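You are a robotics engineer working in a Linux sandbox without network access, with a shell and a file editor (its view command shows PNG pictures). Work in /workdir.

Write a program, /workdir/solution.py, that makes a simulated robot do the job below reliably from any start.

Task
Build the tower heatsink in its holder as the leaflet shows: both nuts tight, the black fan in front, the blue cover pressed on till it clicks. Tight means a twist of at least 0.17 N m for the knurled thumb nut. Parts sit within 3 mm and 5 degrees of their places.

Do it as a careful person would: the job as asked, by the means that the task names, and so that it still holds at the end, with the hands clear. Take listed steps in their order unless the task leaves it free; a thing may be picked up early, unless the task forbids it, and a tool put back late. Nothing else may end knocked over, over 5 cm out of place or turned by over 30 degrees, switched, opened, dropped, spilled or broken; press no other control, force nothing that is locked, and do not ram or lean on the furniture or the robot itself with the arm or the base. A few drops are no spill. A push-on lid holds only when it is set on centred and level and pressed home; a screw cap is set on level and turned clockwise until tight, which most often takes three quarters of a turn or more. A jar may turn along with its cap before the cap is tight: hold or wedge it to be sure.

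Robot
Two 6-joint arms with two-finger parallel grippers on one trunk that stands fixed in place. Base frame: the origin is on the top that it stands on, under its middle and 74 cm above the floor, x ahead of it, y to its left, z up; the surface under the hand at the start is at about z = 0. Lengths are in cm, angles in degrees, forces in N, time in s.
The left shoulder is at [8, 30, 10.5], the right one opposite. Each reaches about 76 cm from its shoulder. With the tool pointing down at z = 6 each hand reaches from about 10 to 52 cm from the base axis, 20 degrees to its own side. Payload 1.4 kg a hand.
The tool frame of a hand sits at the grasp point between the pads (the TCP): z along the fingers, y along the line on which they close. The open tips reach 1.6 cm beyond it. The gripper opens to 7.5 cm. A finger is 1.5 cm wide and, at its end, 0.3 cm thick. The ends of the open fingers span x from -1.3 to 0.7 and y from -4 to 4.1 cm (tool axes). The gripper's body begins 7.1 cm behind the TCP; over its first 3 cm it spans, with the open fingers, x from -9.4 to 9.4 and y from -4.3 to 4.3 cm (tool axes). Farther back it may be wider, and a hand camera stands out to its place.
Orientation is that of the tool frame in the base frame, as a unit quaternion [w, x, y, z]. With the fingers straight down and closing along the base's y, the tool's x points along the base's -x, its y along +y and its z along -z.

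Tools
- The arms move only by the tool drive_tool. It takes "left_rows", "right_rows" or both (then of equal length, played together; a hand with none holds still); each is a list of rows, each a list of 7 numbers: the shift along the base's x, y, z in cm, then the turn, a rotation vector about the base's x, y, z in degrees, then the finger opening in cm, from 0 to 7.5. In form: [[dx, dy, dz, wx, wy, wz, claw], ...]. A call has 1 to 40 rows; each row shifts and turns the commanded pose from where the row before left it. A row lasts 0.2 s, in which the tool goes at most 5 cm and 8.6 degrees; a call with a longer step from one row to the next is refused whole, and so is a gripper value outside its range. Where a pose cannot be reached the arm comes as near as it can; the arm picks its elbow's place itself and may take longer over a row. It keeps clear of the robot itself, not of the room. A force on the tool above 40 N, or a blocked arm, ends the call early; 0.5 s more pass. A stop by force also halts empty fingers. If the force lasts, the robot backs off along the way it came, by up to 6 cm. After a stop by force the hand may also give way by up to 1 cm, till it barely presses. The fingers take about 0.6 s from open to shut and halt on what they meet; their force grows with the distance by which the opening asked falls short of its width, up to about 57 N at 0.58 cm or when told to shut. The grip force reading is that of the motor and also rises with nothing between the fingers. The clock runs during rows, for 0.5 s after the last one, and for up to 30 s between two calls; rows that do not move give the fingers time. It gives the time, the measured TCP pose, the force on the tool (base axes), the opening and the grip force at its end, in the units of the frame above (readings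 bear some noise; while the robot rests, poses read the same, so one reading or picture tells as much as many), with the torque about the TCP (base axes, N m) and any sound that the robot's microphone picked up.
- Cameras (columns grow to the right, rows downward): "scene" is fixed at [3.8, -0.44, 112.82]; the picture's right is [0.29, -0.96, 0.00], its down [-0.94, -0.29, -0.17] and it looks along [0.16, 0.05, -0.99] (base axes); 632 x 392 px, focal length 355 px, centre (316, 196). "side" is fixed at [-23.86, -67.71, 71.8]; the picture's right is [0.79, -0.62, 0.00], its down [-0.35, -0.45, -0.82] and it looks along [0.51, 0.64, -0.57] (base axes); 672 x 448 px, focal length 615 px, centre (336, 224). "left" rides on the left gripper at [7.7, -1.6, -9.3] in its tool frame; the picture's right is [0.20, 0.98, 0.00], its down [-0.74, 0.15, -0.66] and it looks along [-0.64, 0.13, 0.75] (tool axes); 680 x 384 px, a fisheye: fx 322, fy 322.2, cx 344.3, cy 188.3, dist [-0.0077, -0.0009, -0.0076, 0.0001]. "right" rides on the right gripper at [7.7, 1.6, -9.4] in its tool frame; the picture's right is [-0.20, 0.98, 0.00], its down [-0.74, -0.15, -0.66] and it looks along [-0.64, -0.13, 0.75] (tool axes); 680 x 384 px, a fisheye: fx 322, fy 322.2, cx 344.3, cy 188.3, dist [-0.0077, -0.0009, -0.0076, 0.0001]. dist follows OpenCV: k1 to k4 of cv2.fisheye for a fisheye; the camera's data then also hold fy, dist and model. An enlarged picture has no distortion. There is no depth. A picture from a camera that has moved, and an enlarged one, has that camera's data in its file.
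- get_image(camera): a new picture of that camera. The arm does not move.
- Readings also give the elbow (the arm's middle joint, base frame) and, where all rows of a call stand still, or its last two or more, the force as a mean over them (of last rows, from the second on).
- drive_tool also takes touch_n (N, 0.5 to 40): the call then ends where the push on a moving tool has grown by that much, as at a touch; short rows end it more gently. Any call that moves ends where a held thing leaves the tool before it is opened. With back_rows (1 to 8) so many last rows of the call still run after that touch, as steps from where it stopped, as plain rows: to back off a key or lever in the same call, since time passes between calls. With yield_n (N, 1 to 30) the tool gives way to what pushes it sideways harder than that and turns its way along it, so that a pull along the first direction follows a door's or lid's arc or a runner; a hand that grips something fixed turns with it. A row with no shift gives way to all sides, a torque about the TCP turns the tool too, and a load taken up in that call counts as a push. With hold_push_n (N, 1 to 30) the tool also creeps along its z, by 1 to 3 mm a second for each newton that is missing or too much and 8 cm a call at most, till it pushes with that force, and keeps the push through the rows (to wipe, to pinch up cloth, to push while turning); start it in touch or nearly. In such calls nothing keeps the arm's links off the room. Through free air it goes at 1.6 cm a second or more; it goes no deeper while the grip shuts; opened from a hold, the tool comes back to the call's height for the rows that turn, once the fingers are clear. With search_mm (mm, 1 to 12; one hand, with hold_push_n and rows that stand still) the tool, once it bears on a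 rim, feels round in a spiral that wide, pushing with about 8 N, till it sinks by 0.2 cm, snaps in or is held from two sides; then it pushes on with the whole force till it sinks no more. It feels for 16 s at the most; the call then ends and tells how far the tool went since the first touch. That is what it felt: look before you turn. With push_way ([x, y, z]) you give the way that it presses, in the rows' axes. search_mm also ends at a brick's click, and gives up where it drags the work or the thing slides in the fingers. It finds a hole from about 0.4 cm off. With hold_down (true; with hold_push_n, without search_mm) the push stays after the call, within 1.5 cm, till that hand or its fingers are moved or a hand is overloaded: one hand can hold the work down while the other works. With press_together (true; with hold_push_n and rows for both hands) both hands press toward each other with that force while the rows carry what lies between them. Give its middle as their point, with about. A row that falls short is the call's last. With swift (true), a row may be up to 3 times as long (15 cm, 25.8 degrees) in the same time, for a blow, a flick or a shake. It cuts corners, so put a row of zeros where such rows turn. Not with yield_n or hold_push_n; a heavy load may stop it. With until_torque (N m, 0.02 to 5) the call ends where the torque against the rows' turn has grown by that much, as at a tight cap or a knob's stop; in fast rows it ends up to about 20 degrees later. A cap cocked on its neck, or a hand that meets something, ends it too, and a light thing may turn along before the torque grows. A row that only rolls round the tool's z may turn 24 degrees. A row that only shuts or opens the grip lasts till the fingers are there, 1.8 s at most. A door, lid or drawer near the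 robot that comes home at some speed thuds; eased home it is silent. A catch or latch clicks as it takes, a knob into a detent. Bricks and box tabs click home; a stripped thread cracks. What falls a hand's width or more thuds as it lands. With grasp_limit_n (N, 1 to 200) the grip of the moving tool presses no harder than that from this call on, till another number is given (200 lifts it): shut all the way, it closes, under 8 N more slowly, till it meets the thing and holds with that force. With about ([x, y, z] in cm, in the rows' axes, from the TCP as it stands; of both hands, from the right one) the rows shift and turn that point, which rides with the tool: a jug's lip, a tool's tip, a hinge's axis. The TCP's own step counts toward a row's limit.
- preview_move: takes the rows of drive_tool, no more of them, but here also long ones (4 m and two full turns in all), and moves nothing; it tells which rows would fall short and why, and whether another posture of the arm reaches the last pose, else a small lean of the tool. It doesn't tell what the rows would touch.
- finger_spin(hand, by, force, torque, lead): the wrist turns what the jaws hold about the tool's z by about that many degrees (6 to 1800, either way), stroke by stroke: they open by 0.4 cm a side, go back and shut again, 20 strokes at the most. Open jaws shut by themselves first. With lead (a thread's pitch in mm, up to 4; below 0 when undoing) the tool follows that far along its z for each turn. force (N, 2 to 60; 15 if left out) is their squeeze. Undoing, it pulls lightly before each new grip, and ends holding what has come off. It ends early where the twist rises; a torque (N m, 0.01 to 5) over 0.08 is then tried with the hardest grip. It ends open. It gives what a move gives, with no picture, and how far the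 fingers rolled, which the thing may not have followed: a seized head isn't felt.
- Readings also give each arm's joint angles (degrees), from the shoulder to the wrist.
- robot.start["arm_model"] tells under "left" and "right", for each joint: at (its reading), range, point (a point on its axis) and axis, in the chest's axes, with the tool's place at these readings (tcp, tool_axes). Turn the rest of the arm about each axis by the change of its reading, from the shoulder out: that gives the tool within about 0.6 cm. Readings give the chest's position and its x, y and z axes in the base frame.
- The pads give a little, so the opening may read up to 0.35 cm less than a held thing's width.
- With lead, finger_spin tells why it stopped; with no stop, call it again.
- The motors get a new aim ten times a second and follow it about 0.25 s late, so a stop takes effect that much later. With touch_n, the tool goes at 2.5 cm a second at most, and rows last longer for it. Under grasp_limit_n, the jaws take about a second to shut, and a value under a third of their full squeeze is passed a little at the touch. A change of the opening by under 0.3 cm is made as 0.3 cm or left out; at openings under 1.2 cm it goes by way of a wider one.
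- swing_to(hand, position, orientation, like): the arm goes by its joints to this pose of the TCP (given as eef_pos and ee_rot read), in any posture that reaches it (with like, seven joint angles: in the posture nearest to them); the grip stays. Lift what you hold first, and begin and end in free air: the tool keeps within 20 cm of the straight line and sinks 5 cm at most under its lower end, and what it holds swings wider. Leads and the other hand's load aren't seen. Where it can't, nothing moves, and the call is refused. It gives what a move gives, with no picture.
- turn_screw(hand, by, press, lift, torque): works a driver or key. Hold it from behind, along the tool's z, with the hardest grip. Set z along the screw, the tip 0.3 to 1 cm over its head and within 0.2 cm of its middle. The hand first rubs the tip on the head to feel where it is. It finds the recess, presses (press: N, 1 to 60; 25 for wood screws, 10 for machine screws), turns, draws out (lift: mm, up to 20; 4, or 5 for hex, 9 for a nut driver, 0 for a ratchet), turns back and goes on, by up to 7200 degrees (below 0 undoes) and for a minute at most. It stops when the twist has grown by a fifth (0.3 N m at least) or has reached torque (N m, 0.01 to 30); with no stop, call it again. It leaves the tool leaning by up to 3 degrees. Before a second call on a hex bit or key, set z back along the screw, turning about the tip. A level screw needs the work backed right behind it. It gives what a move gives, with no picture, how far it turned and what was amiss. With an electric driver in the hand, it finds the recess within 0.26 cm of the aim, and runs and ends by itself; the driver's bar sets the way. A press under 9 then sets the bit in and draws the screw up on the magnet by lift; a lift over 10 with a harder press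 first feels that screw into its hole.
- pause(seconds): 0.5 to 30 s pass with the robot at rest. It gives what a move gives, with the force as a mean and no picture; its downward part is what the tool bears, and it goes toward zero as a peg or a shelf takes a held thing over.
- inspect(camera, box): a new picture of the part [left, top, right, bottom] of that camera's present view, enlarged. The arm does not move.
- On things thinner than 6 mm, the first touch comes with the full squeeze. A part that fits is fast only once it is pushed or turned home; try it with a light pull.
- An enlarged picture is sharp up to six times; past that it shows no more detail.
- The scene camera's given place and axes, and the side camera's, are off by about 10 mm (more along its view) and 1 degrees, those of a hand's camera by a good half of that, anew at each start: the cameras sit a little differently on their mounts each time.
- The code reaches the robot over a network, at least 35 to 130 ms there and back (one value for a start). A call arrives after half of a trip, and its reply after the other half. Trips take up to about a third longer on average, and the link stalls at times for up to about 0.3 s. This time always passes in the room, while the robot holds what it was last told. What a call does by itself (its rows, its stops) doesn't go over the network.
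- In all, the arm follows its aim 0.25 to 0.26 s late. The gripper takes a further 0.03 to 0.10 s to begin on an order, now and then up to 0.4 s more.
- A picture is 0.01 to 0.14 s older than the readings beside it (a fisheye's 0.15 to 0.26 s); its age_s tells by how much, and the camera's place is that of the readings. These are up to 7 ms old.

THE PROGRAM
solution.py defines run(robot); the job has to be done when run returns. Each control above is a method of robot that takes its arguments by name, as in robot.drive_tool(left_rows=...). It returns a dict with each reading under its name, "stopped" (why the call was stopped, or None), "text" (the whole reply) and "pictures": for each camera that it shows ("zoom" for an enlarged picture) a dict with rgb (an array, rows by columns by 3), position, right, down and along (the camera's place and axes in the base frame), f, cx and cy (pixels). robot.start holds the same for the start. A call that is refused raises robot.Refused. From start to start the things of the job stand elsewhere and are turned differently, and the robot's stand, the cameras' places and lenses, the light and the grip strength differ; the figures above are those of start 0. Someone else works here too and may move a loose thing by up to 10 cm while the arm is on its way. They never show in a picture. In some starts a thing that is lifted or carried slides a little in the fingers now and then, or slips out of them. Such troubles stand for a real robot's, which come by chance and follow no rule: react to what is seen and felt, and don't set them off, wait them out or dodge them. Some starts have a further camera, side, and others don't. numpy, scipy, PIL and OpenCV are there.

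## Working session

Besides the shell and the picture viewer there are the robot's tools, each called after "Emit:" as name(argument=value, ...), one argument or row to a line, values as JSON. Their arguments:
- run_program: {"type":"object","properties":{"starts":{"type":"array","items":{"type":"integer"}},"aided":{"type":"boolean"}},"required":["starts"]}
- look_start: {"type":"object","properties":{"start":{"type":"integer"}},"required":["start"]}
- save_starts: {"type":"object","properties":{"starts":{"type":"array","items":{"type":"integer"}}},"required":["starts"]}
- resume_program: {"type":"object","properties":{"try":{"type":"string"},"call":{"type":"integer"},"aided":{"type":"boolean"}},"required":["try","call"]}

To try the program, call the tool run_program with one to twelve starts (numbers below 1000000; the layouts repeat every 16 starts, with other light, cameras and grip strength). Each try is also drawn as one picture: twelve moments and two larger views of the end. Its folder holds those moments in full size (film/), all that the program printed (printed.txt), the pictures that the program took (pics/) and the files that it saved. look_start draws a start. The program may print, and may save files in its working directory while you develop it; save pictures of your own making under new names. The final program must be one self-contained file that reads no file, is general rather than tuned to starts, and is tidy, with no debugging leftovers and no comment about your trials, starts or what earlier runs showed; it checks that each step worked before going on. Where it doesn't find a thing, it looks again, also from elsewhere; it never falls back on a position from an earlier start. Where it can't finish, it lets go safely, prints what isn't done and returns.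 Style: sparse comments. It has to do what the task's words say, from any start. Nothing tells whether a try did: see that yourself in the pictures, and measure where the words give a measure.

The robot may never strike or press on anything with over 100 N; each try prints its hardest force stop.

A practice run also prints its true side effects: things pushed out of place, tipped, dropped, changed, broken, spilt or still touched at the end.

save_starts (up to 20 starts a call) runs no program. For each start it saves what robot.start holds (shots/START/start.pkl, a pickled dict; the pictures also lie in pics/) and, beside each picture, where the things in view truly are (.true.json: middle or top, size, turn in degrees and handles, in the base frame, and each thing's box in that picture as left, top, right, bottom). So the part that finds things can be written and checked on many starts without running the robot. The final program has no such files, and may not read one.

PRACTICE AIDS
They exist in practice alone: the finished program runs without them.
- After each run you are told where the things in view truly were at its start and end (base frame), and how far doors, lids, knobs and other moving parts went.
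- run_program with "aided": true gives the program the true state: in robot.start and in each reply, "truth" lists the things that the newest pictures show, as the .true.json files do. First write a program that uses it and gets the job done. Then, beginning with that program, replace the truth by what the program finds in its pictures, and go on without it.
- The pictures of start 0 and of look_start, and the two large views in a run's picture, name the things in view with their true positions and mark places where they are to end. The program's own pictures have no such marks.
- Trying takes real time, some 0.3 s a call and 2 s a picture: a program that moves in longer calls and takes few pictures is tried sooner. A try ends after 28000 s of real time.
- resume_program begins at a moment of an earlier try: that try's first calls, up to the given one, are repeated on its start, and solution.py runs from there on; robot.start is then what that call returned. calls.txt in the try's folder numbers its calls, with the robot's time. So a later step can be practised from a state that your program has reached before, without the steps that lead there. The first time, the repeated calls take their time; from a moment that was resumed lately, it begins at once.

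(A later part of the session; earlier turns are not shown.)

```bash
cd /workdir; cat src/a_geo.py src/b_shape.py src/c_parts.py
```

```text
"""Builds the tower heatsink. Lengths are in cm, angles in degrees, poses are 4x4 matrices."""
import copy
import functools
import itertools

import cv2
import numpy as np
from scipy.ndimage import minimum_filter1d
from scipy.spatial.transform import Rotation

X, Y, Z = np.eye(3)


# ---------------------------------------------------------------- poses

def pose(p=(0, 0, 0), turn=(0, 0, 0)):
    T = np.eye(4)
    T[:3, :3] = cv2.Rodrigues(np.radians(np.asarray(turn, float)))[0]
    T[:3, 3] = p
    return T


def flat(x, y, z=0.0, yaw=0.0):
    return pose((x, y, z), (0, 0, yaw))


def inv(T):
    return np.linalg.inv(T)


def carry(T, P):
    P = np.asarray(P, float) @ T[..., :3, :3].swapaxes(-1, -2)
    return P + (T[:3, 3] if T.ndim == 2 else T[:, None, :3, 3])


def turn_of(R):
    return Rotation.from_matrix(R[..., :3, :3]).as_rotvec(degrees=True)


def gap(A, B):
    """Shift and turn, in world axes, that take pose B to pose A."""
    turn = turn_of(A[..., :3, :3] @ B[..., :3, :3].swapaxes(-1, -2))
    return np.concatenate([A[..., :3, 3] - B[..., :3, 3], turn], -1)


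def nudge(T, d):
    d = np.array(d, float)
    out = np.broadcast_to(T, np.broadcast_shapes(T.shape, d.shape[:-1] + (4, 4))).copy()
    out[..., :3, :3] = Rotation.from_rotvec(d[..., 3:], degrees=True).as_matrix() @ out[..., :3, :3]
    out[..., :3, 3] += d[..., :3]
    return out


def raised(T, height):
    return pose((0, 0, height)) @ T


def swivelled(T, point, turn):
    return pose(point, turn) @ pose(-np.asarray(point)) @ T


def tool_at(p, yaw=0.0, pitch=0.0):
    """Fingers down with the camera toward -x, leant by pitch toward the camera, then turned by yaw."""
    return flat(*p, yaw) @ pose(turn=(0, -pitch, 0)) @ np.diag([-1.0, 1, -1, 1])


def spread(slack, axes=None):
    """Covariance of a pose that may be off by slack along and about the given axes."""
    R = np.eye(6) if axes is None else np.kron(np.eye(2), axes[:3, :3])
    return R @ np.diag(np.square(slack) + 1e-8) @ R.T


def lever(offset):
    """Maps a pose's shift and turn to those of a point that rides with it at the offset."""
    A = np.eye(6)
    A[:3, 3:] = np.radians(np.cross(np.eye(3), offset)).T
    return A


def yaw_of(T):
    return np.degrees(np.arctan2(T[1, 0] - T[0, 1], T[0, 0] + T[1, 1]))


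def tilt_of(T):
    return np.degrees(np.arccos(np.clip(T[2, 2], -1, 1)))


def wrap(angle, period=360):
    return (angle + period / 2) % period - period / 2


def norm(v):
    return np.linalg.norm(v, axis=-1)


def unit(v):
    v = np.asarray(v, float)
    return v / (norm(v)[..., None] + 1e-12)


def across(axis):
    a = unit(np.cross(axis, X if abs(axis[0]) < 0.8 else Y))
    return a, np.cross(axis, a)


def spiral(k):
    return np.sqrt(k) * np.array([np.cos(2.4 * k), np.sin(2.4 * k)])


def lattice(x, y, z, n=5):
    return np.array(list(itertools.product(*(np.linspace(*span, n) if np.ndim(span) else [span] for span in (x, y, z)))))


# ---------------------------------------------------------------- shapes

class Shape:
    """A union of convex solids, with the lines that it shows to a camera."""

    def __init__(self, spacing=0.2):
        self.spacing, self.creases = spacing, 0.7
        self.solids, self.lines, self.rods, self.corners = [], [], [], []

    def count(self, length):
        return max(2, int(length / self.spacing + 0.37))

    def line(self, a, b, n1=Z, n2=None, weight=1.0):
        """An edge between faces with the normals n1 and n2, or a line drawn on the face n1."""
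        a, b = np.array(a, float), np.array(b, float)
        n = self.count(norm(b - a))
        P = a + np.outer((np.arange(n) + 0.5) / n, b - a)
        self.add(P, unit(b - a), n1, n1 if n2 is None else n2, weight)

    def add(self, P, tangent, n1, n2, weight):
        parts = [np.broadcast_to(v, P.shape) for v in (P, tangent, n1, n2)]
        self.lines.append(np.column_stack(parts + [np.full(len(P), weight)]))

    def outline(self, corners, normal=Z, weight=1.0):
        for a, b in zip(corners, np.roll(corners, 1, 0)):
            self.line(a, b, normal, weight=weight)

    def circle(self, centre, r, normal=Z, rim=False, weight=1.0):
        a, b = across(normal)
        n = max(12, self.count(2 * np.pi * r))
        t = np.arange(n) * 2 * np.pi / n
        out = np.outer(np.cos(t), a) + np.outer(np.sin(t), b)
        self.add(np.array(centre) + r * out, np.cross(normal, out), normal, out if rim else normal, weight)

    def solid(self, planes, weight=1.0):
        planes = np.array(planes, float)
        planes /= norm(planes[:, :3])[:, None]
        self.solids.append(planes)
        A, d = planes[:, :3], planes[:, 3]
        trios = np.array(list(itertools.combinations(range(len(A)), 3)))
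        trios = trios[abs(np.linalg.det(A[trios])) > 1e-3]
        corners = np.linalg.solve(A[trios], d[trios][..., None])[..., 0]
        self.corners.append(corners[(corners @ A.T < d + 1e-6).all(1)])
        for i, j in itertools.combinations(range(len(A)) if weight else (), 2):
            t = np.cross(A[i], A[j])
            if norm(t) < 0.1:
                continue
            p = np.linalg.solve([A[i], A[j], t], [d[i], d[j], 0])
            t = unit(t)
            rate, room = A @ t, d - A @ p
            if (room[abs(rate) < 1e-6] < -1e-6).any():
                continue
            lo = (room[rate < -1e-6] / rate[rate < -1e-6]).max()
            hi = (room[rate > 1e-6] / rate[rate > 1e-6]).min()
            if hi - lo > 0.33:
                self.line(p + lo * t, p + hi * t, A[i], A[j], weight)

    def box(self, x, y, z, top=(0, 0), corner=0.0, weight=1.0):
        """top: bevels of the upper edges that face x and y; corner: bevel of the upright edges."""
        spans = [sorted(v) for v in (x, y, z)]
        faces = [[np.r_[-axis, -lo], np.r_[axis, hi]] for axis, (lo, hi) in zip((X, Y, Z), spans)]
        planes = [f for pair in faces for f in pair]
        for side, cut in zip(faces, top):
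            planes += [f + faces[2][1] - [0, 0, 0, cut] for f in side if cut]
        planes += [f + g - [0, 0, 0, corner] for f in faces[0] for g in faces[1] if corner]
        self.solid(planes, weight)

    def rod(self, a, b, ra, rb=None, ends=(False, False), weight=1.0):
        a, b, rb = np.array(a, float), np.array(b, float), ra if rb is None else rb
        axis, length = unit(b - a), norm(b - a)
        u, v = across(axis)
        planes = [np.r_[-axis, -axis @ a], np.r_[axis, axis @ b]]
        for t in np.arange(8) * np.pi / 4:
            n = u * np.cos(t) + v * np.sin(t) + axis * 0.92 * (ra - rb) / length
            planes.append(np.r_[n, n @ a + 0.92 * ra])
        self.solid(planes, 0)
        if weight:
            n = self.count(length)
            t = (np.arange(n) + 0.5) / n
            slope = np.full(n, (ra - rb) / length)
            self.rods.append(np.c_[a + np.outer(t, b - a), np.tile(axis, (n, 1)), ra + t * (rb - ra), slope,
                                   np.full(n, weight)])
        for shown, centre, r, normal in zip(ends, (a, b), (ra, rb), (-axis, axis)):
            if shown:
                self.circle(centre, r, normal, rim=True, weight=weight)

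    def done(self):
        self.lines = np.vstack(self.lines + [np.zeros((0, 13))])
        self.rods = np.vstack(self.rods + [np.zeros((0, 9))])
        self.planes = np.vstack(self.solids)
        self.starts = np.cumsum([0] + [len(s) for s in self.solids[:-1]])
        self.corners = np.vstack(self.corners)
        self.low, self.high = self.corners.min(0), self.corners.max(0)
        self.frame = np.array(list(itertools.product(*zip(self.low, self.high))))
        skin = np.vstack([self.corners, self.lines[:, :3], self.rods[:, :3]])
        self.skin = skin[np.unique(np.floor(skin / 0.9), axis=0, return_index=True)[1]]
        return self

    def edges(self, eye):
        """Points, tangents and weights of all lines; those turned away from the eye weigh nothing."""
        L = self.lines
        ray = unit(eye - L[:, :3])
        f1, f2 = (ray * L[:, 6:9]).sum(1), (ray * L[:, 9:12]).sum(1)
        bend = (L[:, 6:9] * L[:, 9:12]).sum(1)
        front = np.minimum(f1, f2)
        crease = self.creases * ((bend < 0.5) & (front > 0))
        weight = np.where(f1 * f2 < 0, 1.0, np.where(bend > 0.99, front > 0.15, crease))
        points, tangents, weights = [L[:, :3]], [L[:, 3:6]], [weight * L[:, 12]]
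        centre, axis, r, slope, w = self.rods[:, :3], self.rods[:, 3:6], *self.rods[:, 6:].T
        ray = eye - centre
        height = (ray * axis).sum(1)
        ray = ray - height[:, None] * axis
        cos = (r - slope * height) / (norm(ray) + 1e-9)
        for side in (1, -1):
            sin = side * np.sqrt(np.clip(1 - cos ** 2, 0, 1))
            out = cos[:, None] * unit(ray) + sin[:, None] * np.cross(axis, unit(ray))
            points.append(centre + r[:, None] * out)
            tangents.append(unit(axis - slope[:, None] * out))
            weights.append(w * (abs(cos) < 0.95))
        return np.vstack(points), np.vstack(tangents), np.concatenate(weights)

    def hides(self, eye, P, grow=-0.012):
        A, d = self.planes[:, :3], self.planes[:, 3] + grow
        room = (d - A @ eye).astype(np.float32)
        rate = ((P - eye) @ A.T).astype(np.float32)
        rate[abs(rate) < 1e-9] = 1e-9
        t = room / rate
        enter = np.maximum.reduceat(np.where(rate < 0, t, 0), self.starts, 1)
        leave = np.minimum.reduceat(np.where(rate > 0, np.minimum(t, 1), 1), self.starts, 1)
        return (np.maximum(enter, 0) < leave).any(1)

    def distance(self, P, within):
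        """A lower bound of each point's distance from the shape; it is tight only within the given distances."""
        out = norm(np.maximum(np.maximum(self.low - P, P - self.high), 0))
        near = out < within
        if near.any():
            over = P[near] @ self.planes[:, :3].T - self.planes[:, 3]
            over = np.maximum.reduceat(over, self.starts, 1).min(1)
            out[near] = np.where(over < 0, over, np.maximum(over, out[near]))
        return out


# ---------------------------------------------------------------- the parts
# Each has its origin under its middle and the holder's axes when in place: x from front to back, z up.

SIDES = (-1, 1)
PLATE, COMB_TOP, PITCH, STUD_X, LEG_Y = 0.8, 4.8, 1.5, 4.2, 2.9
PIPE_R, PIPE_H, RACK_PLATE, RACK_PITCH = 0.395, 12.5, 0.7, 4.0
PACK_H, NUT_H, NUT_R, STUD_H, FAN_X = 2.0, 1.25, 1.08, 3.1, 3.34
TIP = 1.4


def make_holder():
    s = Shape()
    s.box((-7.5, 7.5), (-7, 7), (0.1, PLATE), (0.12, 0.12))
    s.outline([(-7.2, -3, PLATE), (-6.1, -3, PLATE), (-6.1, 3, PLATE), (-7.2, 3, PLATE)], weight=1.5)
    bevel = (0.23, 0.23)
    for i in SIDES:
        for j in SIDES:
            s.circle((i * 6.8, j * 6.3, PLATE + 0.17), 0.335)
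            for a, b in ((0.42, 1.08), (1.92, 2.575)):
                s.box((j * a, j * b), (i * 2.195, i * 3.34), (PLATE, COMB_TOP), bevel, weight=0.5)
        s.box((-2.575, 2.575), (i * 3.34, i * 4), (PLATE, COMB_TOP), bevel, weight=0.5)
        s.box((i * 5.23, i * 5.79), (-1.1, 1.1), (PLATE, 1.37), (0.21, 0.21), weight=0.5)
        s.box((-2, 2), (i * 1.835, i * 2.4), (PLATE, 1.2), (0.21, 0.21), weight=0.3)
    return s.done()


def make_rack():
    s = Shape()
    s.box((-6, 6), (-5.1, 5.1), (0, RACK_PLATE), (0.12, 0.12))
    for i in SIDES:
        for j in SIDES:
            s.circle((i * 5.3, j * 4.4, RACK_PLATE + 0.17), 0.335, weight=2)
            for x in (-RACK_PITCH, 0, RACK_PITCH):
                s.box((x + j * 0.45, x + j * 1.05), (i * 2.2, i * 3.34), (RACK_PLATE, 4.7), (0.23, 0.23), weight=0)
        s.box((-5.05, 5.05), (i * 3.34, i * 4), (RACK_PLATE, 4.7), (0.23, 0.23), weight=0.2)
    return s.done()


def make_base():
    s = Shape(0.15)
    s.box((-2.6, 2.6), (-1.79, 1.79), (0, 0.5))
    for i in SIDES:
        s.box((i * 2.6, i * 5.18), (-1.19, 1.19), (0, 0.39))
        for a, b in ((0.425, 1.075), (1.925, 2.6)):
            s.box((i * a, i * b), (-1.79, 1.79), (0.5, 1.1), (0.17, 0.17), weight=0.5)
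        s.rod((i * STUD_X, 0, 0.39), (i * STUD_X, 0, 1.37), 0.69, ends=(False, True))
        s.rod((i * STUD_X, 0, 1.37), (i * STUD_X, 0, STUD_H - 0.17), 0.245, weight=1.5)
        s.rod((i * STUD_X, 0, STUD_H - 0.17), (i * STUD_X, 0, STUD_H), 0.245, 0.15, ends=(False, True))
    return s.done()


def make_pipe():
    s = Shape()
    for i in SIDES:
        s.rod((0, i * LEG_Y, PIPE_R + 1), (0, i * LEG_Y, PIPE_H - 1), PIPE_R)
        s.rod((0, i * LEG_Y, PIPE_H - 1), (0, i * LEG_Y, PIPE_H), PIPE_R, 0.1, weight=3)
        arc = [(0, i * (LEG_Y - 1 + np.sin(t)), PIPE_R + 1 - np.cos(t)) for t in np.linspace(0, np.pi / 2, 4)]
        for a, b in zip(arc, arc[1:]):
            s.rod(a, b, PIPE_R)
    s.rod((0, 1 - LEG_Y, PIPE_R), (0, LEG_Y - 1, PIPE_R), PIPE_R)
    return s.done()


def make_bar():
    s = Shape(0.15)
    s.box((-5.3, 5.3), (-1.4, 1.4), (0, 0.8), corner=0.4)
    s.box((-2.2, 2.2), (-1.32, 1.32), (0.8, 1.8), weight=0.4)
    for i in SIDES:
        s.circle((i * STUD_X, 0, 0.8), 0.29, weight=2)
    return s.done()


def make_nut():
    s = Shape(0.08)
    s.rod((0, 0, 0.25), (0, 0, NUT_H), NUT_R, ends=(True, True))
    s.rod((0, 0, 0), (0, 0, 0.25), 0.8, ends=(True, False))
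    s.circle((0, 0, NUT_H), 0.28, weight=2)
    return s.done()


def make_pack():
    s = Shape(0.15)
    s.box((-2.6, 2.6), (-3.85, 3.85), (0, PACK_H), weight=0)
    end = [(2.6, 4.2), (2.14, 4.2), (2.14, 3.85), (1.66, 3.85), (1.66, 4.2)]
    end = [(-x, y) for x, y in end] + end[::-1]
    for i in SIDES:
        for x in ((-2.6, -2.14), (-1.66, 1.66), (2.14, 2.6)):
            s.box(x, (i * 3.85, i * 4.2), (0, PACK_H), weight=0)
        for x in (-PITCH, 0, PITCH):
            s.circle((x, i * LEG_Y, PACK_H), 0.412, weight=1.5)
        for j in SIDES:
            s.line((i * 2.6, j * 4.2, 0), (i * 2.6, j * 4.2, PACK_H), i * X, j * Y, 0.5)
    ring = np.array([(i * x, i * y) for i in SIDES for x, y in end])
    for a, b in zip(ring, np.roll(ring, -1, 0)):
        out = unit([a[1] - b[1], b[0] - a[0], 0])
        s.line((*a, PACK_H), (*b, PACK_H), Z, out)
        if norm(a - b) > 1:
            s.line((*a, 0), (*b, 0), -Z, out, 0.4)
    return s.done()


def make_fan():
    s = Shape()
    bevels = [(0, i, j, 3.6 + 7.96 * (j > 0)) for i in SIDES for j in SIDES]
    faces = [(-1, 0, 0, 1.81), (1, 0, 0, 0.7), (0, -1, 0, 3.96), (0, 1, 0, 3.96), (0, 0, -1, 0), (0, 0, 1, 7.96)]
    s.solid(faces + bevels)
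    for i, x in zip(SIDES, (-1.81, 0.7)):
        s.box((-0.15, 1.8), (i * 4.24, i * 4.48), (0, 8))
        s.box((-0.15, 0.7), (i * 3.96, i * 4.24), (0, 7.96), weight=0)
        s.box((0.7, 1.82), (i * 3.74, i * 4.45), (8, 8.25))
        s.box((1.26, 1.62), (i * 3.9, i * 4.24), (0.06, 8), weight=0.5)
        s.circle((x, 0, 3.98), 3.675, i * X, weight=0.6)
        for y, z in itertools.product((-3.42, 3.42), repeat=2):
            s.circle((x, y, 3.98 + z), 0.225, i * X, weight=1.5)
    return s.done()


def make_cover():
    s = Shape(0.15)
    s.box((-2.4, 2.4), (-3.59, 3.59), (0, 1.08), corner=0.22)
    s.box((-2.3, 2.3), (-3.5, 3.5), (1.08, 1.165), weight=0)
    s.box((-2.39, 2.39), (-3.59, 3.59), (1.165, 1.4), (0.05, 0.05), corner=0.15)
    return s.done()


def make_leaflet():
    s = Shape(0.6)
    up, out = np.array([0.447, 0, 0.894]), np.array([-0.894, 0, 0.447])
    s.solid([(*out, 0), (*-out, 0.3), (*up, 29.7), (*-up, 0), (*Y, 21), (*-Y, 21)], 0)
    s.outline([-21 * Y, 21 * Y, 21 * Y + 29.7 * up, -21 * Y + 29.7 * up], out)
    return s.done()


def make_block(x, y, z):
    s = Shape(1.0)
    s.box(x, y, z)
    return s.done()


# Sections of a finger in tool axes: z, x of the flat and of the curved side, y of the inner and outer face.
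FINGER = np.array([(TIP, 0.62, -0.45, 0, 0.29), (1.1, 0.62, -0.76, 0, 0.36), (0.1, 0.63, -1.67, 0.01, 0.52),
                   (-1.4, 0.65, -3.0, 0.09, 0.78), (-2.9, 0.67, -4.29, 0.17, 1.39), (-4.4, 0.69, -5.83, 0.3, 2.0),
                   (-5.1, 0.7, -7.2, 0.37, 2.27)])


def finger_sections(opening, side):
    return np.array([[(x, side * (opening / 2 + y), z) for x, y in ((xf, yi), (xf, yo), (xc, yo), (xc, yi))]
                     for z, xf, xc, yi, yo in FINGER])


@functools.cache
def make_fingers(opening):
    s = Shape(0.15)
    for side in SIDES:
        sections = finger_sections(opening, side)
        for a, b in zip(sections, sections[1:]):
            normals = unit(np.cross(np.roll(a, -1, 0) - a, b - a))
            normals *= np.sign((normals * (a - (a + b).mean(0) / 2)).sum(1))[:, None]
            s.solid([(*Z, a[0, 2]), (*-Z, -b[0, 2]), *np.c_[normals, (normals * a).sum(1)]], 0)
            for j in range(4):
                s.line(a[j], b[j], normals[j], normals[j - 1])
                if a[0, 2] == TIP:
                    s.line(a[j], a[(j + 1) % 4], Z, normals[j])
        s.box((-9, 0.7), (side * (opening / 2 + 0.3), side * (opening / 2 + 2.7)), (-7, -5.1), weight=0)
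    s.box((-9, 0.8), (-4.7, 4.7), (-9.2, -6.3), weight=0)
    s.creases = 0
    return s.done()


@functools.cache
def hand_balls(opening, camera_y):
    """Balls (x, y, z, r) in tool axes that stand for the hand."""
    balls = []
    for side in SIDES:
        sections = finger_sections(opening, side)
        foot = sections[-1] + [[0, 0, -1.6], [0, 0.4 * side, -1.6], [-1.9, 0.4 * side, -1.6], [-1.9, 0, -1.6]]
        sections = np.vstack([sections, foot[None]])
        for section in np.vstack([sections, (sections[2:] + sections[1:-1]) / 2]):
            for share in np.linspace(0, 1, int(np.ptp(section[:, 0]) / 1.1) + 2):
                balls += [(*p, 0) for p in share * section[:2] + (1 - share) * section[:1:-1]]
    balls += [(x, y, -8.0, 1.1) for x in (-0.3, -2.9, -5.5, -8) for y in np.linspace(-3.7, 3.7, 6)]
    balls += [(-4.4, 0, z, 3.1) for z in (-11, -14, -17)] + [(-8.2, 0, -10.3, 1.8)]
    balls += [(x, camera_y * (x + 4.4) / 13.6, -11.8, 0.7) for x in np.arange(-1, 8, 1.2)]
    return np.array(balls + [(9.2, camera_y * 1.15, -11.1, 2.0)])


SHAPES = dict(holder=make_holder(), rack=make_rack(), base=make_base(), pipe=make_pipe(), bar=make_bar(),
              nut=make_nut(), pack=make_pack(), fan=make_fan(), cover=make_cover(), leaflet=make_leaflet(),
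              carton=make_block((-17, 17), (-9, 9), (0, 9)))
```

```bash
cd /workdir; cat src/d_fit.py src/e_chain.py
```

```text
# ---------------------------------------------------------------- fitting shapes to pictures

ON_TABLE = spread((3, 3, 0, 0, 0, 20))


class Body:
    """A shape or a camera at a pose; doubt is that pose's covariance, or None where it is taken as known."""

    def __init__(self, shape, T, doubt=None):
        self.shape = shape
        self.expect(T, doubt)

    def expect(self, T, doubt=None):
        self.T, self.prior, self.doubt, self.rest = T.copy(), T.copy(), doubt, doubt

    def corners(self):
        return carry(self.T, self.shape.frame)

    def middle(self):
        return self.corners().mean(0)

    def gaps(self, centres, radii):
        """How far rows of balls keep from the body."""
        distance = self.shape.distance(carry(inv(self.T), centres).reshape(-1, 3), np.tile(radii + 3, len(centres)))
        return distance.reshape(len(centres), -1) - radii


class View:
    def __init__(self, picture, camera=None):
        self.picture = picture
        self.rgb = picture["rgb"]
        self.size = np.array(self.rgb.shape[1::-1])
        self.told = np.eye(4)
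        axes = np.array([picture["right"], picture["down"], picture["along"]]).T
        self.told[:3, :3] = Rotation.from_matrix(axes).as_matrix()
        self.told[:3, 3] = picture["position"]
        self.camera = camera or Body(None, self.told)
        self.f = np.array([picture["f"], picture.get("fy", picture["f"])])
        self.centre = np.array([picture["cx"], picture["cy"]])
        self.dist = picture["dist"] if picture.get("model") == "fisheye" else None
        self.screens = []
        self.tensors, self.paints = {}, {}

    def lens(self, Q):
        if self.dist is None:
            return Q[..., :2] / np.maximum(Q[..., 2:], 1e-3) * self.f + self.centre
        r = norm(Q[..., :2]) + 1e-9
        angle = np.arctan2(r, Q[..., 2])
        bent = angle * np.polyval([*self.dist[::-1], 1], np.minimum(angle, 1.25) ** 2)
        return Q[..., :2] * (bent / r)[..., None] * self.f + self.centre

    def project(self, P):
        return self.lens(carry(inv(self.camera.T), P))

    def pixels(self, point):
        """Pixels per cm at a point."""
        return self.f[0] / norm(point - self.camera.T[:3, 3])

    def inside(self, u, margin=3):
        ok = ((u > margin) & (u < self.size - margin)).all(-1)
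        return ok if self.dist is None else ok & (norm(u - self.centre) < 1.03 * self.f[0])

    def sample(self, image, u):
        grid = np.clip(u - 0.5, -9, 9999).astype(np.float32).reshape(len(u), -1, 2)
        out = cv2.remap(image, grid, None, cv2.INTER_LINEAR, borderMode=cv2.BORDER_CONSTANT)
        return out.reshape(u.shape[:-1] + image.shape[2:])

    def tensor(self, blur):
        if blur not in self.tensors:
            image = cv2.GaussianBlur(self.rgb.astype(np.float32), (0, 0), blur)
            gx, gy = (cv2.Scharr(image, -1, *order, scale=np.hypot(blur, 0.8) / 13) for order in ((1, 0), (0, 1)))
            self.tensors[blur] = np.dstack([(gx * gx).sum(2), (gx * gy).sum(2), (gy * gy).sum(2)])
        return self.tensors[blur]

    def contrast(self, u, normal, blur):
        """Height of the colour step across the given normals."""
        J = self.sample(self.tensor(blur), u)
        nx, ny = normal[..., 0], normal[..., 1]
        along = J[..., 0] * nx * nx + 2 * J[..., 1] * nx * ny + J[..., 2] * ny * ny
        return np.sqrt(np.maximum(along - 3 * (J[..., 0] + J[..., 2] - along), 0))


class Trace:
    """The lines of a body that one view shows."""

    def __init__(self, view, body, others=()):
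        self.view, self.body = view, body
        eye = view.camera.T[:3, 3]
        P, tangent, weight = body.shape.edges(carry(inv(body.T), eye))
        world = carry(body.T, P)
        keep = np.flatnonzero((weight > 0) & view.inside(view.project(world)))
        screens = [(b.shape, b.T, -0.012) for b in {body, *others}]
        screens += [(shape, view.camera.T @ T, 0.08) for shape, T in view.screens]
        for shape, T, grow in screens:
            if len(keep):
                keep = keep[~shape.hides(carry(inv(T), eye), carry(inv(T), world[keep]), grow)]
        self.index, self.P, self.tangent, self.weight = keep, P[keep], tangent[keep], weight[keep]
        self.place()

    def place(self):
        self.world = carry(self.body.T, self.P)
        self.u = self.view.project(self.world)
        step = self.view.project(carry(self.body.T, self.P + 0.01 * self.tangent)) - self.u
        self.normal = unit(step[:, ::-1] * [1, -1])

    def search(self, reach):
        """Finds the picture's edges within reach pixels of each point."""
        blur = 0.8 if reach < 7 else 1.5 if reach < 16 else 2.5
        offsets = np.linspace(-reach - 1, reach + 1, 2 * min(int(2 * reach) + 2, 24) + 1)
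        c = self.view.contrast(self.u[:, None] + offsets[:, None] * self.normal[:, None], self.normal[:, None], blur)
        left, mid, right = c[:, :-2], c[:, 1:-1], c[:, 2:]
        peak = (mid > left) & (mid >= right) & (mid > 6)
        shift = 0.5 * (left - right) / np.minimum(left - 2 * mid + right, -1e-6)
        self.found = offsets[1:-1] + np.clip(shift, -1, 1) * (offsets[1] - offsets[0])
        self.strength = peak * mid ** 2 / (mid ** 2 + 20 ** 2)
        self.step = peak * mid
        self.u0, self.normal0 = self.u, self.normal

    def match(self, width):
        """Each point's signed distance from its best edge, and how much it counts."""
        miss = self.found - ((self.u - self.u0) * self.normal0).sum(1)[:, None]
        near = 1 / (1 + (miss / width) ** 2) ** 2
        best = np.arange(len(miss)), (near * self.strength * np.sqrt(self.step)).argmax(1)
        return miss[best], (near * self.strength)[best]

    def slopes(self):
        """Pixels across each line per cm that its point moves."""
        moved = self.view.project(self.world[:, None] + 0.01 * np.eye(3)) - self.u[:, None]
        return (moved * self.normal0[:, None]).sum(2) / 0.01


def fit(views, bodies, reach=0.4, others=()):
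    """Moves doubtful bodies and cameras till the lines lie on the pictures' edges; rest is the doubt that is left."""
    movers = [b for b in dict.fromkeys([*bodies, *(v.camera for v in views)]) if b.doubt is not None]
    slots, n = {b: slice(6 * k, 6 * k + 6) for k, b in enumerate(movers)}, 6 * len(movers)
    stiff = np.zeros((n, n))
    for b in movers:
        stiff[slots[b], slots[b]] = np.linalg.inv(b.doubt)
    for shrink in (1, 0.6, 0.35, 0.2, 0.1, 0):
        traces = [Trace(v, b, [*bodies, *others]) for v in views for b in bodies if v.camera in slots or b in slots]
        traces = [t for t in traces if len(t.P) >= 8]
        for t in traces:
            t.reach = max(reach * shrink * t.view.pixels(t.world.mean(0)), 2.5)
            t.search(t.reach)
        for share in (0.8, 0.6, 0.45, 0.4):
            H, g = stiff.copy(), stiff @ np.concatenate([gap(b.prior, b.T) for b in movers])
            for t in traces:
                miss, weight = t.match(t.reach * share)
                slopes, J = t.slopes(), np.zeros((len(miss), n))
                for b, sign in ((t.body, 1), (t.view.camera, -1)):
                    if b in slots:
                        J[:, slots[b]] = sign * np.c_[slopes, np.radians(np.cross(t.world - b.T[:3, 3], slopes))]
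                weight = weight * t.weight / t.reach ** 2
                H += (J.T * weight) @ J
                g += J.T @ (weight * miss)
            step = np.linalg.solve(H, g)
            for b in movers:
                b.T = nudge(b.T, step[slots[b]])
            for t in traces:
                t.place()
    rest = np.linalg.inv(H)
    for b in movers:
        b.rest = rest[slots[b], slots[b]]


def agreement(views, body, others=()):
    """The share of a body's visible lines that lie on edges."""
    traces = [t for t in (Trace(v, body, others) for v in views) if len(t.P) >= 8]
    for t in traces:
        t.search(3)
    return sum(t.weight @ t.match(1.5)[1] for t in traces) / (sum(t.weight.sum() for t in traces) + 5)


def fit_widely(views, body, mover, others=(), reach=0.3):
    """Like fit, for one body or camera that may lie too far off its prior; returns the agreement."""
    tries = np.random.default_rng(0).multivariate_normal(np.zeros(6), mover.doubt, 2000)
    poses, scores = nudge(mover.prior, tries), 0.0
    mover.T = mover.prior.copy()
    for t in (Trace(v, body, others) for v in views):
        if len(t.P) >= 8:
            some = slice(None, None, len(t.P) // 100 + 1)
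            moved = carry(poses, t.P[some]) if mover is body else carry(mover.T @ inv(poses), t.world[some])
            blur = int(np.clip(0.1 * t.view.pixels(t.world.mean(0)), 2, 5))
            c = t.view.contrast(t.view.project(moved), t.normal[some], blur)
            scores = scores + (c ** 2 / (c ** 2 + 20 ** 2)) @ t.weight[some]
    results = []
    for T in [mover.prior, *poses[np.argsort(-np.atleast_1d(scores))[:4]]]:
        mover.T = T.copy()
        fit(views, [body], reach, others)
        off = gap(mover.T, mover.prior)
        share = agreement(views, body, others)
        results.append((share - 0.002 * off @ np.linalg.solve(mover.doubt, off), share, mover.T, mover.rest))
    _, share, mover.T, mover.rest = max(results, key=lambda r: r[0])
    return share
# ---------------------------------------------------------------- kinematics

JOINTS = [0, 1, 3, 4, 5, 6]


def spin(axis, angles):
    K = np.cross(np.eye(3), axis)
    a = np.radians(angles)[:, None, None]
    return np.eye(3) + np.sin(a) * K + (1 - np.cos(a)) * K @ K


class Chain:
    """An arm's geometry; every method takes rows of six joint angles or a stack of poses."""

    def __init__(self, start, side):
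        model, chest = start["arm_model"][side], np.array(start["chest position"])
        self.at, self.range, points, axes = (np.array(model[k])[JOINTS] for k in ("at", "range", "point", "axis"))
        self.points, self.axes = points + chest, unit(axes)
        self.tool = pose(model["tcp"] + chest, turn_of(np.array(model["tool_axes"]).T))

    def forward(self, q):
        """The tool's poses, and each joint's point and axis."""
        q = np.atleast_2d(q)
        R, t = np.tile(np.eye(3), (len(q), 1, 1)), np.zeros((len(q), 3))
        points, axes = [], []
        for point, axis, angles in zip(self.points, self.axes, (q - self.at).T):
            points.append(R @ point + t)
            axes.append(R @ axis)
            R = R @ spin(axis, angles)
            t = points[-1] - R @ point
        T = np.tile(np.eye(4), (len(q), 1, 1))
        T[:, :3, :3], T[:, :3, 3] = R, t
        return T @ self.tool, np.stack(points, 1), np.stack(axes, 1)

    def guess(self, T):
        wrist = T @ inv(self.tool) @ np.r_[self.points[5], 1]
        start, out = self.points[5] - self.points[0], wrist[:, :3] - self.points[0]
        swing = np.degrees(np.arctan2(out[:, 1], out[:, 0]) - np.arctan2(start[1], start[0]))
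        q = np.tile([0, 35, 75, 60, 90, 0.0], (len(T), 1))
        q[:, 0] = self.at[0] + swing * self.axes[0, 2]
        now, _, axes = self.forward(q)
        a, b = now[:, :3, 1], T[:, :3, 1]
        q[:, 5] = np.degrees(np.arctan2((np.cross(a, b) * axes[:, 5]).sum(1), (a * b).sum(1)))
        return q

    def solve(self, T, seed):
        """Joint angles for the poses, and whether they reach them."""
        q = np.broadcast_to(seed, (len(T), 6)).copy()
        busy = np.arange(len(T))
        for _ in range(25):
            now, points, axes = self.forward(q[busy])
            miss = gap(T[busy], now) * np.repeat([1, np.radians(20)], 3)
            J = np.concatenate([np.cross(axes, now[:, None, :3, 3] - points), 20 * axes], 2)
            step = np.degrees(np.linalg.solve(J @ J.swapaxes(1, 2) + 0.2 * np.eye(6), J @ miss[..., None])[..., 0])
            q[busy] += step * np.minimum(1, 20 / (abs(step).max(1, keepdims=True) + 1e-9))
            busy = busy[norm(miss) > 0.01]
            if not len(busy):
                break
        return q, ~np.isin(np.arange(len(T)), busy)

    def room(self, q):
        return np.minimum(q - self.range[:, 0], self.range[:, 1] - q).min(-1)
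```

```bash
cd /workdir; cat src/f_arm.py
```

```text
# ---------------------------------------------------------------- an arm

class Trouble(Exception):
    """A step can't go on as planned."""


class Dropped(Trouble):
    """The held part has left the fingers."""


class Lost(Exception):
    """There is no use in trying again."""


# How far an arm may be off its readings: joint zeros, sag, foot, tool, and a part that holds only nearby.
ERRORS = np.r_[2, 1.5, 1.5, 3, 3, 3, 0.7, 0.7, 0.7, 2.5, 2.5, 0.15, 0.5, 0.7, 1.5,
               0.1, 0.1, 0.1, 0.15, 0.15, 0.15, 0.06, 0.06, 0.06, 0.15, 0.15, 0.15]
NEARBY = slice(21, 27)
MOUNT = (0.45, 0.45, 0.9, 0.4, 0.4, 0.4)
JITTER = spread((0.03, 0.03, 0.03, 0.1, 0.1, 0.1))
OPEN, ROOM = 7.5, 3.0
FOLDED, SWEEP = np.array([-10, 100, 76]), np.array([1.5, 1.5, 1, 0.6, 0.5, 0.4])


class Arm:
    """Moves a hand in the room's frame, and learns from its camera how the readings differ from the truth."""

    def __init__(self, robot, side, obstacles):
        self.robot, self.side, self.obstacles = robot, side, obstacles
        self.chain = Chain(robot.start, side)
        self.errors, self.doubt = np.zeros(len(ERRORS)), np.diag(ERRORS ** 2)
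        self.claw, self.other, self.snapped = OPEN, None, False
        self.held = self.grasp = self.grip = self.first_grip = None
        self.take_in(robot.start)
        self.learnt_at = self.aim = self.q
        self.mount = self.told_mount = inv(self.read) @ View(robot.start["pictures"][side]).told

    def take_in(self, reply):
        w, *v = reply[self.side + "_ee_rot"]
        self.read = pose(reply[self.side + "_eef_pos"], Rotation.from_quat([*v, w]).as_rotvec(degrees=True))
        self.q = self.chain.solve(self.read[None], np.array(reply[self.side + "_joint angles"])[JOINTS])[0][0]
        self.opening = reply[self.side + "_opening"]
        self.torque = np.array(reply[self.side + "_ft_torque"])
        self.force = np.array(reply.get(self.side + "_mean force", reply[self.side + "_wrist_force"]))

    # -------- the model

    def model(self, q):
        """True tool poses for motor angles, their slopes against the errors, and the joints' places."""
        T, points, axes = self.chain.forward(np.add(q, self.errors[:6]))
        n, tcp, R = len(T), T[:, None, :3, 3], T[:, :3, :3]
        joints = np.concatenate([np.radians(np.cross(axes, tcp - points)), axes], 2).swapaxes(1, 2)
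        weight = (np.cross(carry(T, [(-3, 0, -9)]) - points, -Z) * axes).sum(2) / [1, 30, 30, 15, 1, 1]
        foot, tool = np.tile(np.eye(6), (n, 1, 1)), np.zeros((n, 6, 6))
        foot[:, :3, 3:] = np.radians(np.cross(np.eye(3), tcp - points[:, :1])).swapaxes(1, 2)
        tool[:, :3, :3] = tool[:, 3:, 3:] = R
        slopes = np.concatenate([joints, (joints * weight[:, None])[:, :, 1:4], foot, tool,
                                 np.broadcast_to(np.eye(6), (n, 6, 6))], 2)
        return nudge(T, slopes[:, :, 6:] @ self.errors[6:]), slopes, points + self.errors[9:12]

    @property
    def T(self):
        return self.model(self.q)[0][0]

    @property
    def load(self):
        return self.T @ self.grip

    def solve(self, T, seed=None):
        """Motor angles for true poses, and the degrees they keep from their limits (below 0: out of reach)."""
        T = np.reshape(T, (-1, 4, 4))
        q = self.chain.guess(T) if seed is None else np.broadcast_to(seed, (len(T), 6))
        for _ in range(3):
            rest = self.model(q)[1][:, :, 6:] @ self.errors[6:]
            q, reached = self.chain.solve(nudge(T, -rest), q + self.errors[:6])
            q = q - self.errors[:6]
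        return q, np.where(reached, self.chain.room(q), -99)

    # -------- the camera

    def fit_mount(self):
        """Finds where the camera truly sits, from the fingers at two openings."""
        camera, shots = Body(None, self.mount, spread(MOUNT, self.mount)), []
        for opening in (OPEN, 2.5):
            self.jaws(opening)
            view = View(self.robot.get_image(camera=self.side)["pictures"][self.side], camera)
            shots.append(([view], Body(make_fingers(round(self.opening, 2)), np.eye(4))))
            self.told_mount = inv(self.read) @ view.told
        self.jaws(OPEN)
        share = fit_widely(*shots[0], camera, reach=0.5)
        camera.expect(camera.T, camera.rest + spread((0.05, 0.05, 0.05, 0.1, 0.1, 0.1)))
        fit(*shots[1][:1], [shots[1][1]], 0.15)
        if min(share, agreement(*shots[1])) < 0.55:
            return False
        self.mount = camera.T
        return True

    def camera(self):
        fade = np.exp(-norm(self.q - self.learnt_at) / 40)
        self.learnt_at = self.q
        self.errors[NEARBY] *= fade
        self.doubt[NEARBY] *= fade
        self.doubt[:, NEARBY] *= fade
        self.doubt[NEARBY, NEARBY] += np.diag(ERRORS[NEARBY] ** 2) * (1 - fade ** 2)
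        (T,), (slopes,), _ = self.model(self.q)
        A = lever(T[:3, :3] @ self.mount[:3, 3])
        self.slopes = A @ slopes
        return Body(None, T @ self.mount, self.slopes @ self.doubt @ self.slopes.T + A @ JITTER @ A.T)

    def learn(self, camera):
        gain = self.doubt @ self.slopes.T @ np.linalg.inv(camera.doubt)
        self.errors += gain @ gap(camera.T, camera.prior)
        self.doubt -= gain @ (camera.doubt - camera.rest) @ gain.T

    def look(self):
        view = View(self.robot.get_image(camera=self.side)["pictures"][self.side])
        self.q = self.chain.solve((view.told @ inv(self.told_mount))[None], self.q)[0][0]
        view.camera, view.screens = self.camera(), [(make_fingers(round(self.opening, 1)), inv(self.mount))]
        return [view]

    def zoom(self, views, points):
        """Adds an enlarged view of the points."""
        wide = views[0]
        u = np.clip(wide.project(points), 0, wide.size)
        half = np.clip(np.ptp(u, axis=0).max() / 2 + 12, 70, wide.size[1] / 2)
        middle = np.clip((u.min(0) + u.max(0)) / 2, half, wide.size - half)
        box = [int(v) for v in (*(middle - half), *(middle + half))]
        views.append(View(self.robot.inspect(camera=self.side, box=box)["pictures"]["zoom"], wide.camera))
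        views[-1].screens = wide.screens

    # -------- keeping clear

    def balls(self, q, opening=None):
        T, _, points = self.model(q)
        balls = hand_balls(round(self.opening if opening is None else opening, 1), round(self.mount[1, 3], 1))
        if self.held:
            balls = np.vstack([balls, carry(self.grip, self.held.shape.skin) @ np.eye(3, 4)])
        links = [points[:, k] + share * (points[:, k + 1] - points[:, k])
                 for k, shares in ((3, (1,)), (2, (1, 0.75, 0.5, 0.25)), (1, (1, 0.75, 0.5))) for share in shares]
        radii = np.r_[balls[:, 3], 4.5, 4.5, 5, 6, 6, 5, 5, 5]
        return np.concatenate([carry(T, balls[:, :3]), np.stack(links, 1)], 1), radii

    def clearance(self, q, opening=None, spare=(), other=True):
        """For each posture, the distance of the arm and its load from all else, up to 3 cm."""
        P, radii = self.balls(q, opening)
        gaps = [norm(P[:, :-8] - P[:, k, None]) - radii[:-8] - radii[k] for k in (-3, -2, -1)]
        P, radii = P[:, :-2], radii[:-2]
        gaps += [body.gaps(P, radii) for body in self.obstacles() if body is not self.held and body not in spare]
        if other:
            (centres,), sizes = self.other.balls(self.other.q)
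            keep = (sizes > 0) | (np.arange(len(sizes)) % 6 == 0)
            gaps += [norm(P - centre) - radii - size - 1 for centre, size in zip(centres[keep], sizes[keep])
                     if norm(P[:, 0] - centre).min() < 25 or size > 4]
        return np.minimum(np.min([g.min(1) for g in gaps], 0), 3)

    def between(self, a, b, pace):
        """Postures from a to b, at most pace cm and twice as many degrees apart."""
        steps = np.diff(self.chain.forward(np.linspace(a, b, 9))[0], axis=0)
        length = max(norm(steps[:, :3, 3]).max(), np.degrees(norm(steps[:, :3, :3]).max()) / 2)
        return np.linspace(a, b, int(8 * length / pace) + 2)[1:]

    def way_out(self, q):
        """A posture near q that has more room, on a way that is no tighter than q itself."""
        T, start = self.model(q)[0][0], self.clearance(q)[0]
        if start > 1.8:
            return q
        ways = unit([-T[:3, 2], *(way for way in lattice((-1, 1), (-1, 1), (0, 2), 3) if way.any())])
        far, room = self.solve([pose(9 * way) @ T for way in ways], q)
        postures = np.linspace(q, np.where(room[:, None] > -99, far, q), 19, axis=1)
        clear = self.clearance(postures.reshape(-1, 6)).reshape(len(ways), -1)
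        clear = np.minimum(clear, self.chain.room(postures) + start)
        dip = np.minimum(np.minimum.accumulate(clear, 1) - min(start, 1.0), 0)
        merit = np.minimum(clear, 2.3) + 6 * dip - 0.03 * np.arange(19)
        return postures.reshape(-1, 6)[merit.argmax()]

    def route(self, start, goal, margin=2.2):
        """Postures on a free way between two others; near its ends the way may be as tight as they are."""
        places, slack = self.model([start, goal])[0], self.clearance([start, goal])

        def blocked(q):
            away = np.stack([gap(self.model(q)[0], T) for T in places], 1)
            need = 0.75 * slack - 0.1 + 0.1 * margin * (norm(away[..., :3]) + norm(away[..., 3:]) / 6)
            return (self.clearance(q) < np.minimum(need.min(1), margin)).any()

        def free(a, b):
            q = self.between(a, b, 1.2)
            return not any(blocked(q[k::4]) for k in range(min(len(q), 4)))

        def fold(q, share=1.0):
            return q + share * np.r_[0, FOLDED - q[1:4], 0, 0]

        def nearest(tree, q):
            return min(tree, key=lambda path: norm((path[-1] - q) * SWEEP))

        def straighten(path):
            k = next(k for k in range(len(path) - 1, 0, -1) if k == 1 or free(path[0], path[k]))
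            return [path[k]] + (straighten(path[k:]) if k + 1 < len(path) else [])

        if free(start, goal):
            return [goal]
        for stop in (fold(q, k) for k in (0.1, 0.2, 0.4, 0.7) for q in ((start + goal) / 2, start, goal)):
            if free(stop, goal) and free(start, stop):
                return [stop, goal]
        trees, chance = ([[start]], [[goal]]), np.random.default_rng(0)
        for k, order in itertools.product(range(100), SIDES):
            here, there = trees[::order]
            target = fold(here[0][0], chance.random()) + chance.normal(size=6) * 20
            path = nearest(here, target)
            aside = path[-1] + unit(target - path[-1]) * chance.uniform(5, 20) * (k > 0)
            for stop in (aside, fold(aside, 0.3), fold(aside)):
                if self.chain.room(stop) < min(ROOM, self.chain.room(path[-1])) or not free(path[-1], stop):
                    break
                path, rest = [*path, stop], nearest(there, stop)
                here.append(path)
                if free(stop, rest[-1]):
                    note('rrt', k, margin)
                    return straighten((path + rest[::-1])[::order])
        if margin > 0.7:
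            return self.route(start, goal, margin / 1.8)
        raise Trouble(f"the {self.side} arm finds no free way")

    # -------- moving

    def drive(self, steps, claws=None, **options):
        """Plays steps of the commanded pose; tells why they were stopped, if they were."""
        parts = np.maximum(norm(steps[:, :3]) / 4.9, norm(steps[:, 3:]) / 8.5).astype(int) + 1
        rows = np.c_[steps / parts[:, None], np.broadcast_to(self.claw if claws is None else claws, len(steps))]
        rows = np.repeat(rows, parts, 0).tolist()
        for k in range(0, len(rows), 40):
            reply = self.robot.drive_tool(**{self.side + "_rows": rows[k:k + 40]}, **options)
            self.claw = rows[k:k + 40][-1][6]
            self.snapped |= "snap" in str(reply.get("heard"))
            self.take_in(reply)
            if self.held and self.opening < max(self.grasp.width - 1, 0.12):
                self.aim = self.q
                raise Dropped(f"the {self.held.name} slipped out of the fingers")
            if reply["stopped"]:
                return reply["stopped"]
        return None

    def follow(self, q, claws=None, **options):
        T = self.chain.forward(np.vstack([self.aim, q, q[-1], q[-1]]))[0]
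        claws = None if claws is None else np.r_[claws, claws[-1], claws[-1]]
        stopped = self.drive(gap(T[1:], T[:-1]).round(6), claws, **options)
        self.aim = self.q if stopped else q[-1]
        return stopped

    def travel(self, stops):
        """Moves through postures, the slower the tighter it is."""
        q = np.vstack([self.between(a, b, 0.5) for a, b in zip([self.aim, *stops], stops)])
        clear = minimum_filter1d(self.clearance(q), 7)
        clock = np.cumsum(0.5 / np.clip(1.3 * clear, 0.6, 2.5 if self.held else 3.8))
        ticks = np.linspace(0, clock[-1], int(clock[-1]) + 2)[1:]
        if self.follow(np.transpose([np.interp(ticks, clock, angles) for angles in q.T])):
            raise Trouble(f"the {self.side} arm met something on its way")

    def swing(self, goal):
        direct = self.between(self.q, goal, 0.5)
        if len(direct) < 30 and self.clearance(direct).min() > min(*self.clearance([self.q, goal]), 1.5) - 0.1:
            return self.travel([goal])
        leave, enter = self.way_out(self.q), self.way_out(goal)
        stops = [leave, *self.route(leave, enter)]
        if self.clearance(goal)[0] > 1.0:
            return self.travel([*stops, goal])
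        self.travel(stops)
        self.settle(self.model(enter)[0][0], 0.2, 2)
        return self.travel([goal])

    def go(self, T, within=0.15):
        (q,), (room,) = self.solve(T)
        if room < -1:
            raise Trouble(f"the {self.side} arm can't reach its goal")
        self.swing(q)
        self.settle(T, within)
        if norm(gap(T, self.T)[:3]) > within + 0.7:
            self.aim = self.q
            raise Trouble(f"the {self.side} arm is held up")

    def line(self, T, pace=1.0, **options):
        now = self.model(self.aim)[0][0]
        way = gap(T, now)
        count = int(max(norm(way[:3]), norm(way[3:]) / 3) / pace) + 1
        q, room = self.solve(nudge(now, np.linspace(0, way, count + 1)[1:]), self.q)
        if room.min() < -5:
            raise Trouble(f"the {self.side} arm can't reach its goal")
        return self.follow(q, **options)

    def settle(self, T, within=0.1, tries=5):
        """The arm comes to rest a little off its aim, by chance, so small misses are mended only in part."""
        if norm(gap(T, self.model(self.aim)[0][0])) > 0.03:
            self.line(T)
        before = np.inf
        for _ in range(tries):
            miss = gap(T, self.T) * [1, 1, 0.6, 0.12, 0.12, 0.12]
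            size = max(norm(miss[:3]), norm(miss[3:]))
            if size < within or size > max(0.8 * before, 0.22):
                return
            before = size
            self.aim = self.aim + np.clip(2.5 * size, 0.4, 0.9) * (self.q - self.aim)
            self.line(T)

    def alight(self, T, within=0.1):
        """Brings the load to T from above; the joints' friction then stays as it is on the way further down."""
        for k in range(4):
            if k:
                self.aim = self.aim + 0.7 * (self.q - self.aim)
            self.line(raised(T, 0.5) @ inv(self.grip), 0.3)
            self.line(T @ inv(self.grip), 0.2)
            if norm(gap(T, self.load)[:3] * [1, 1, 0.6]) < within:
                return

    def jaws(self, opening, **options):
        self.drive(np.zeros((2, 6)), opening, **options)
```

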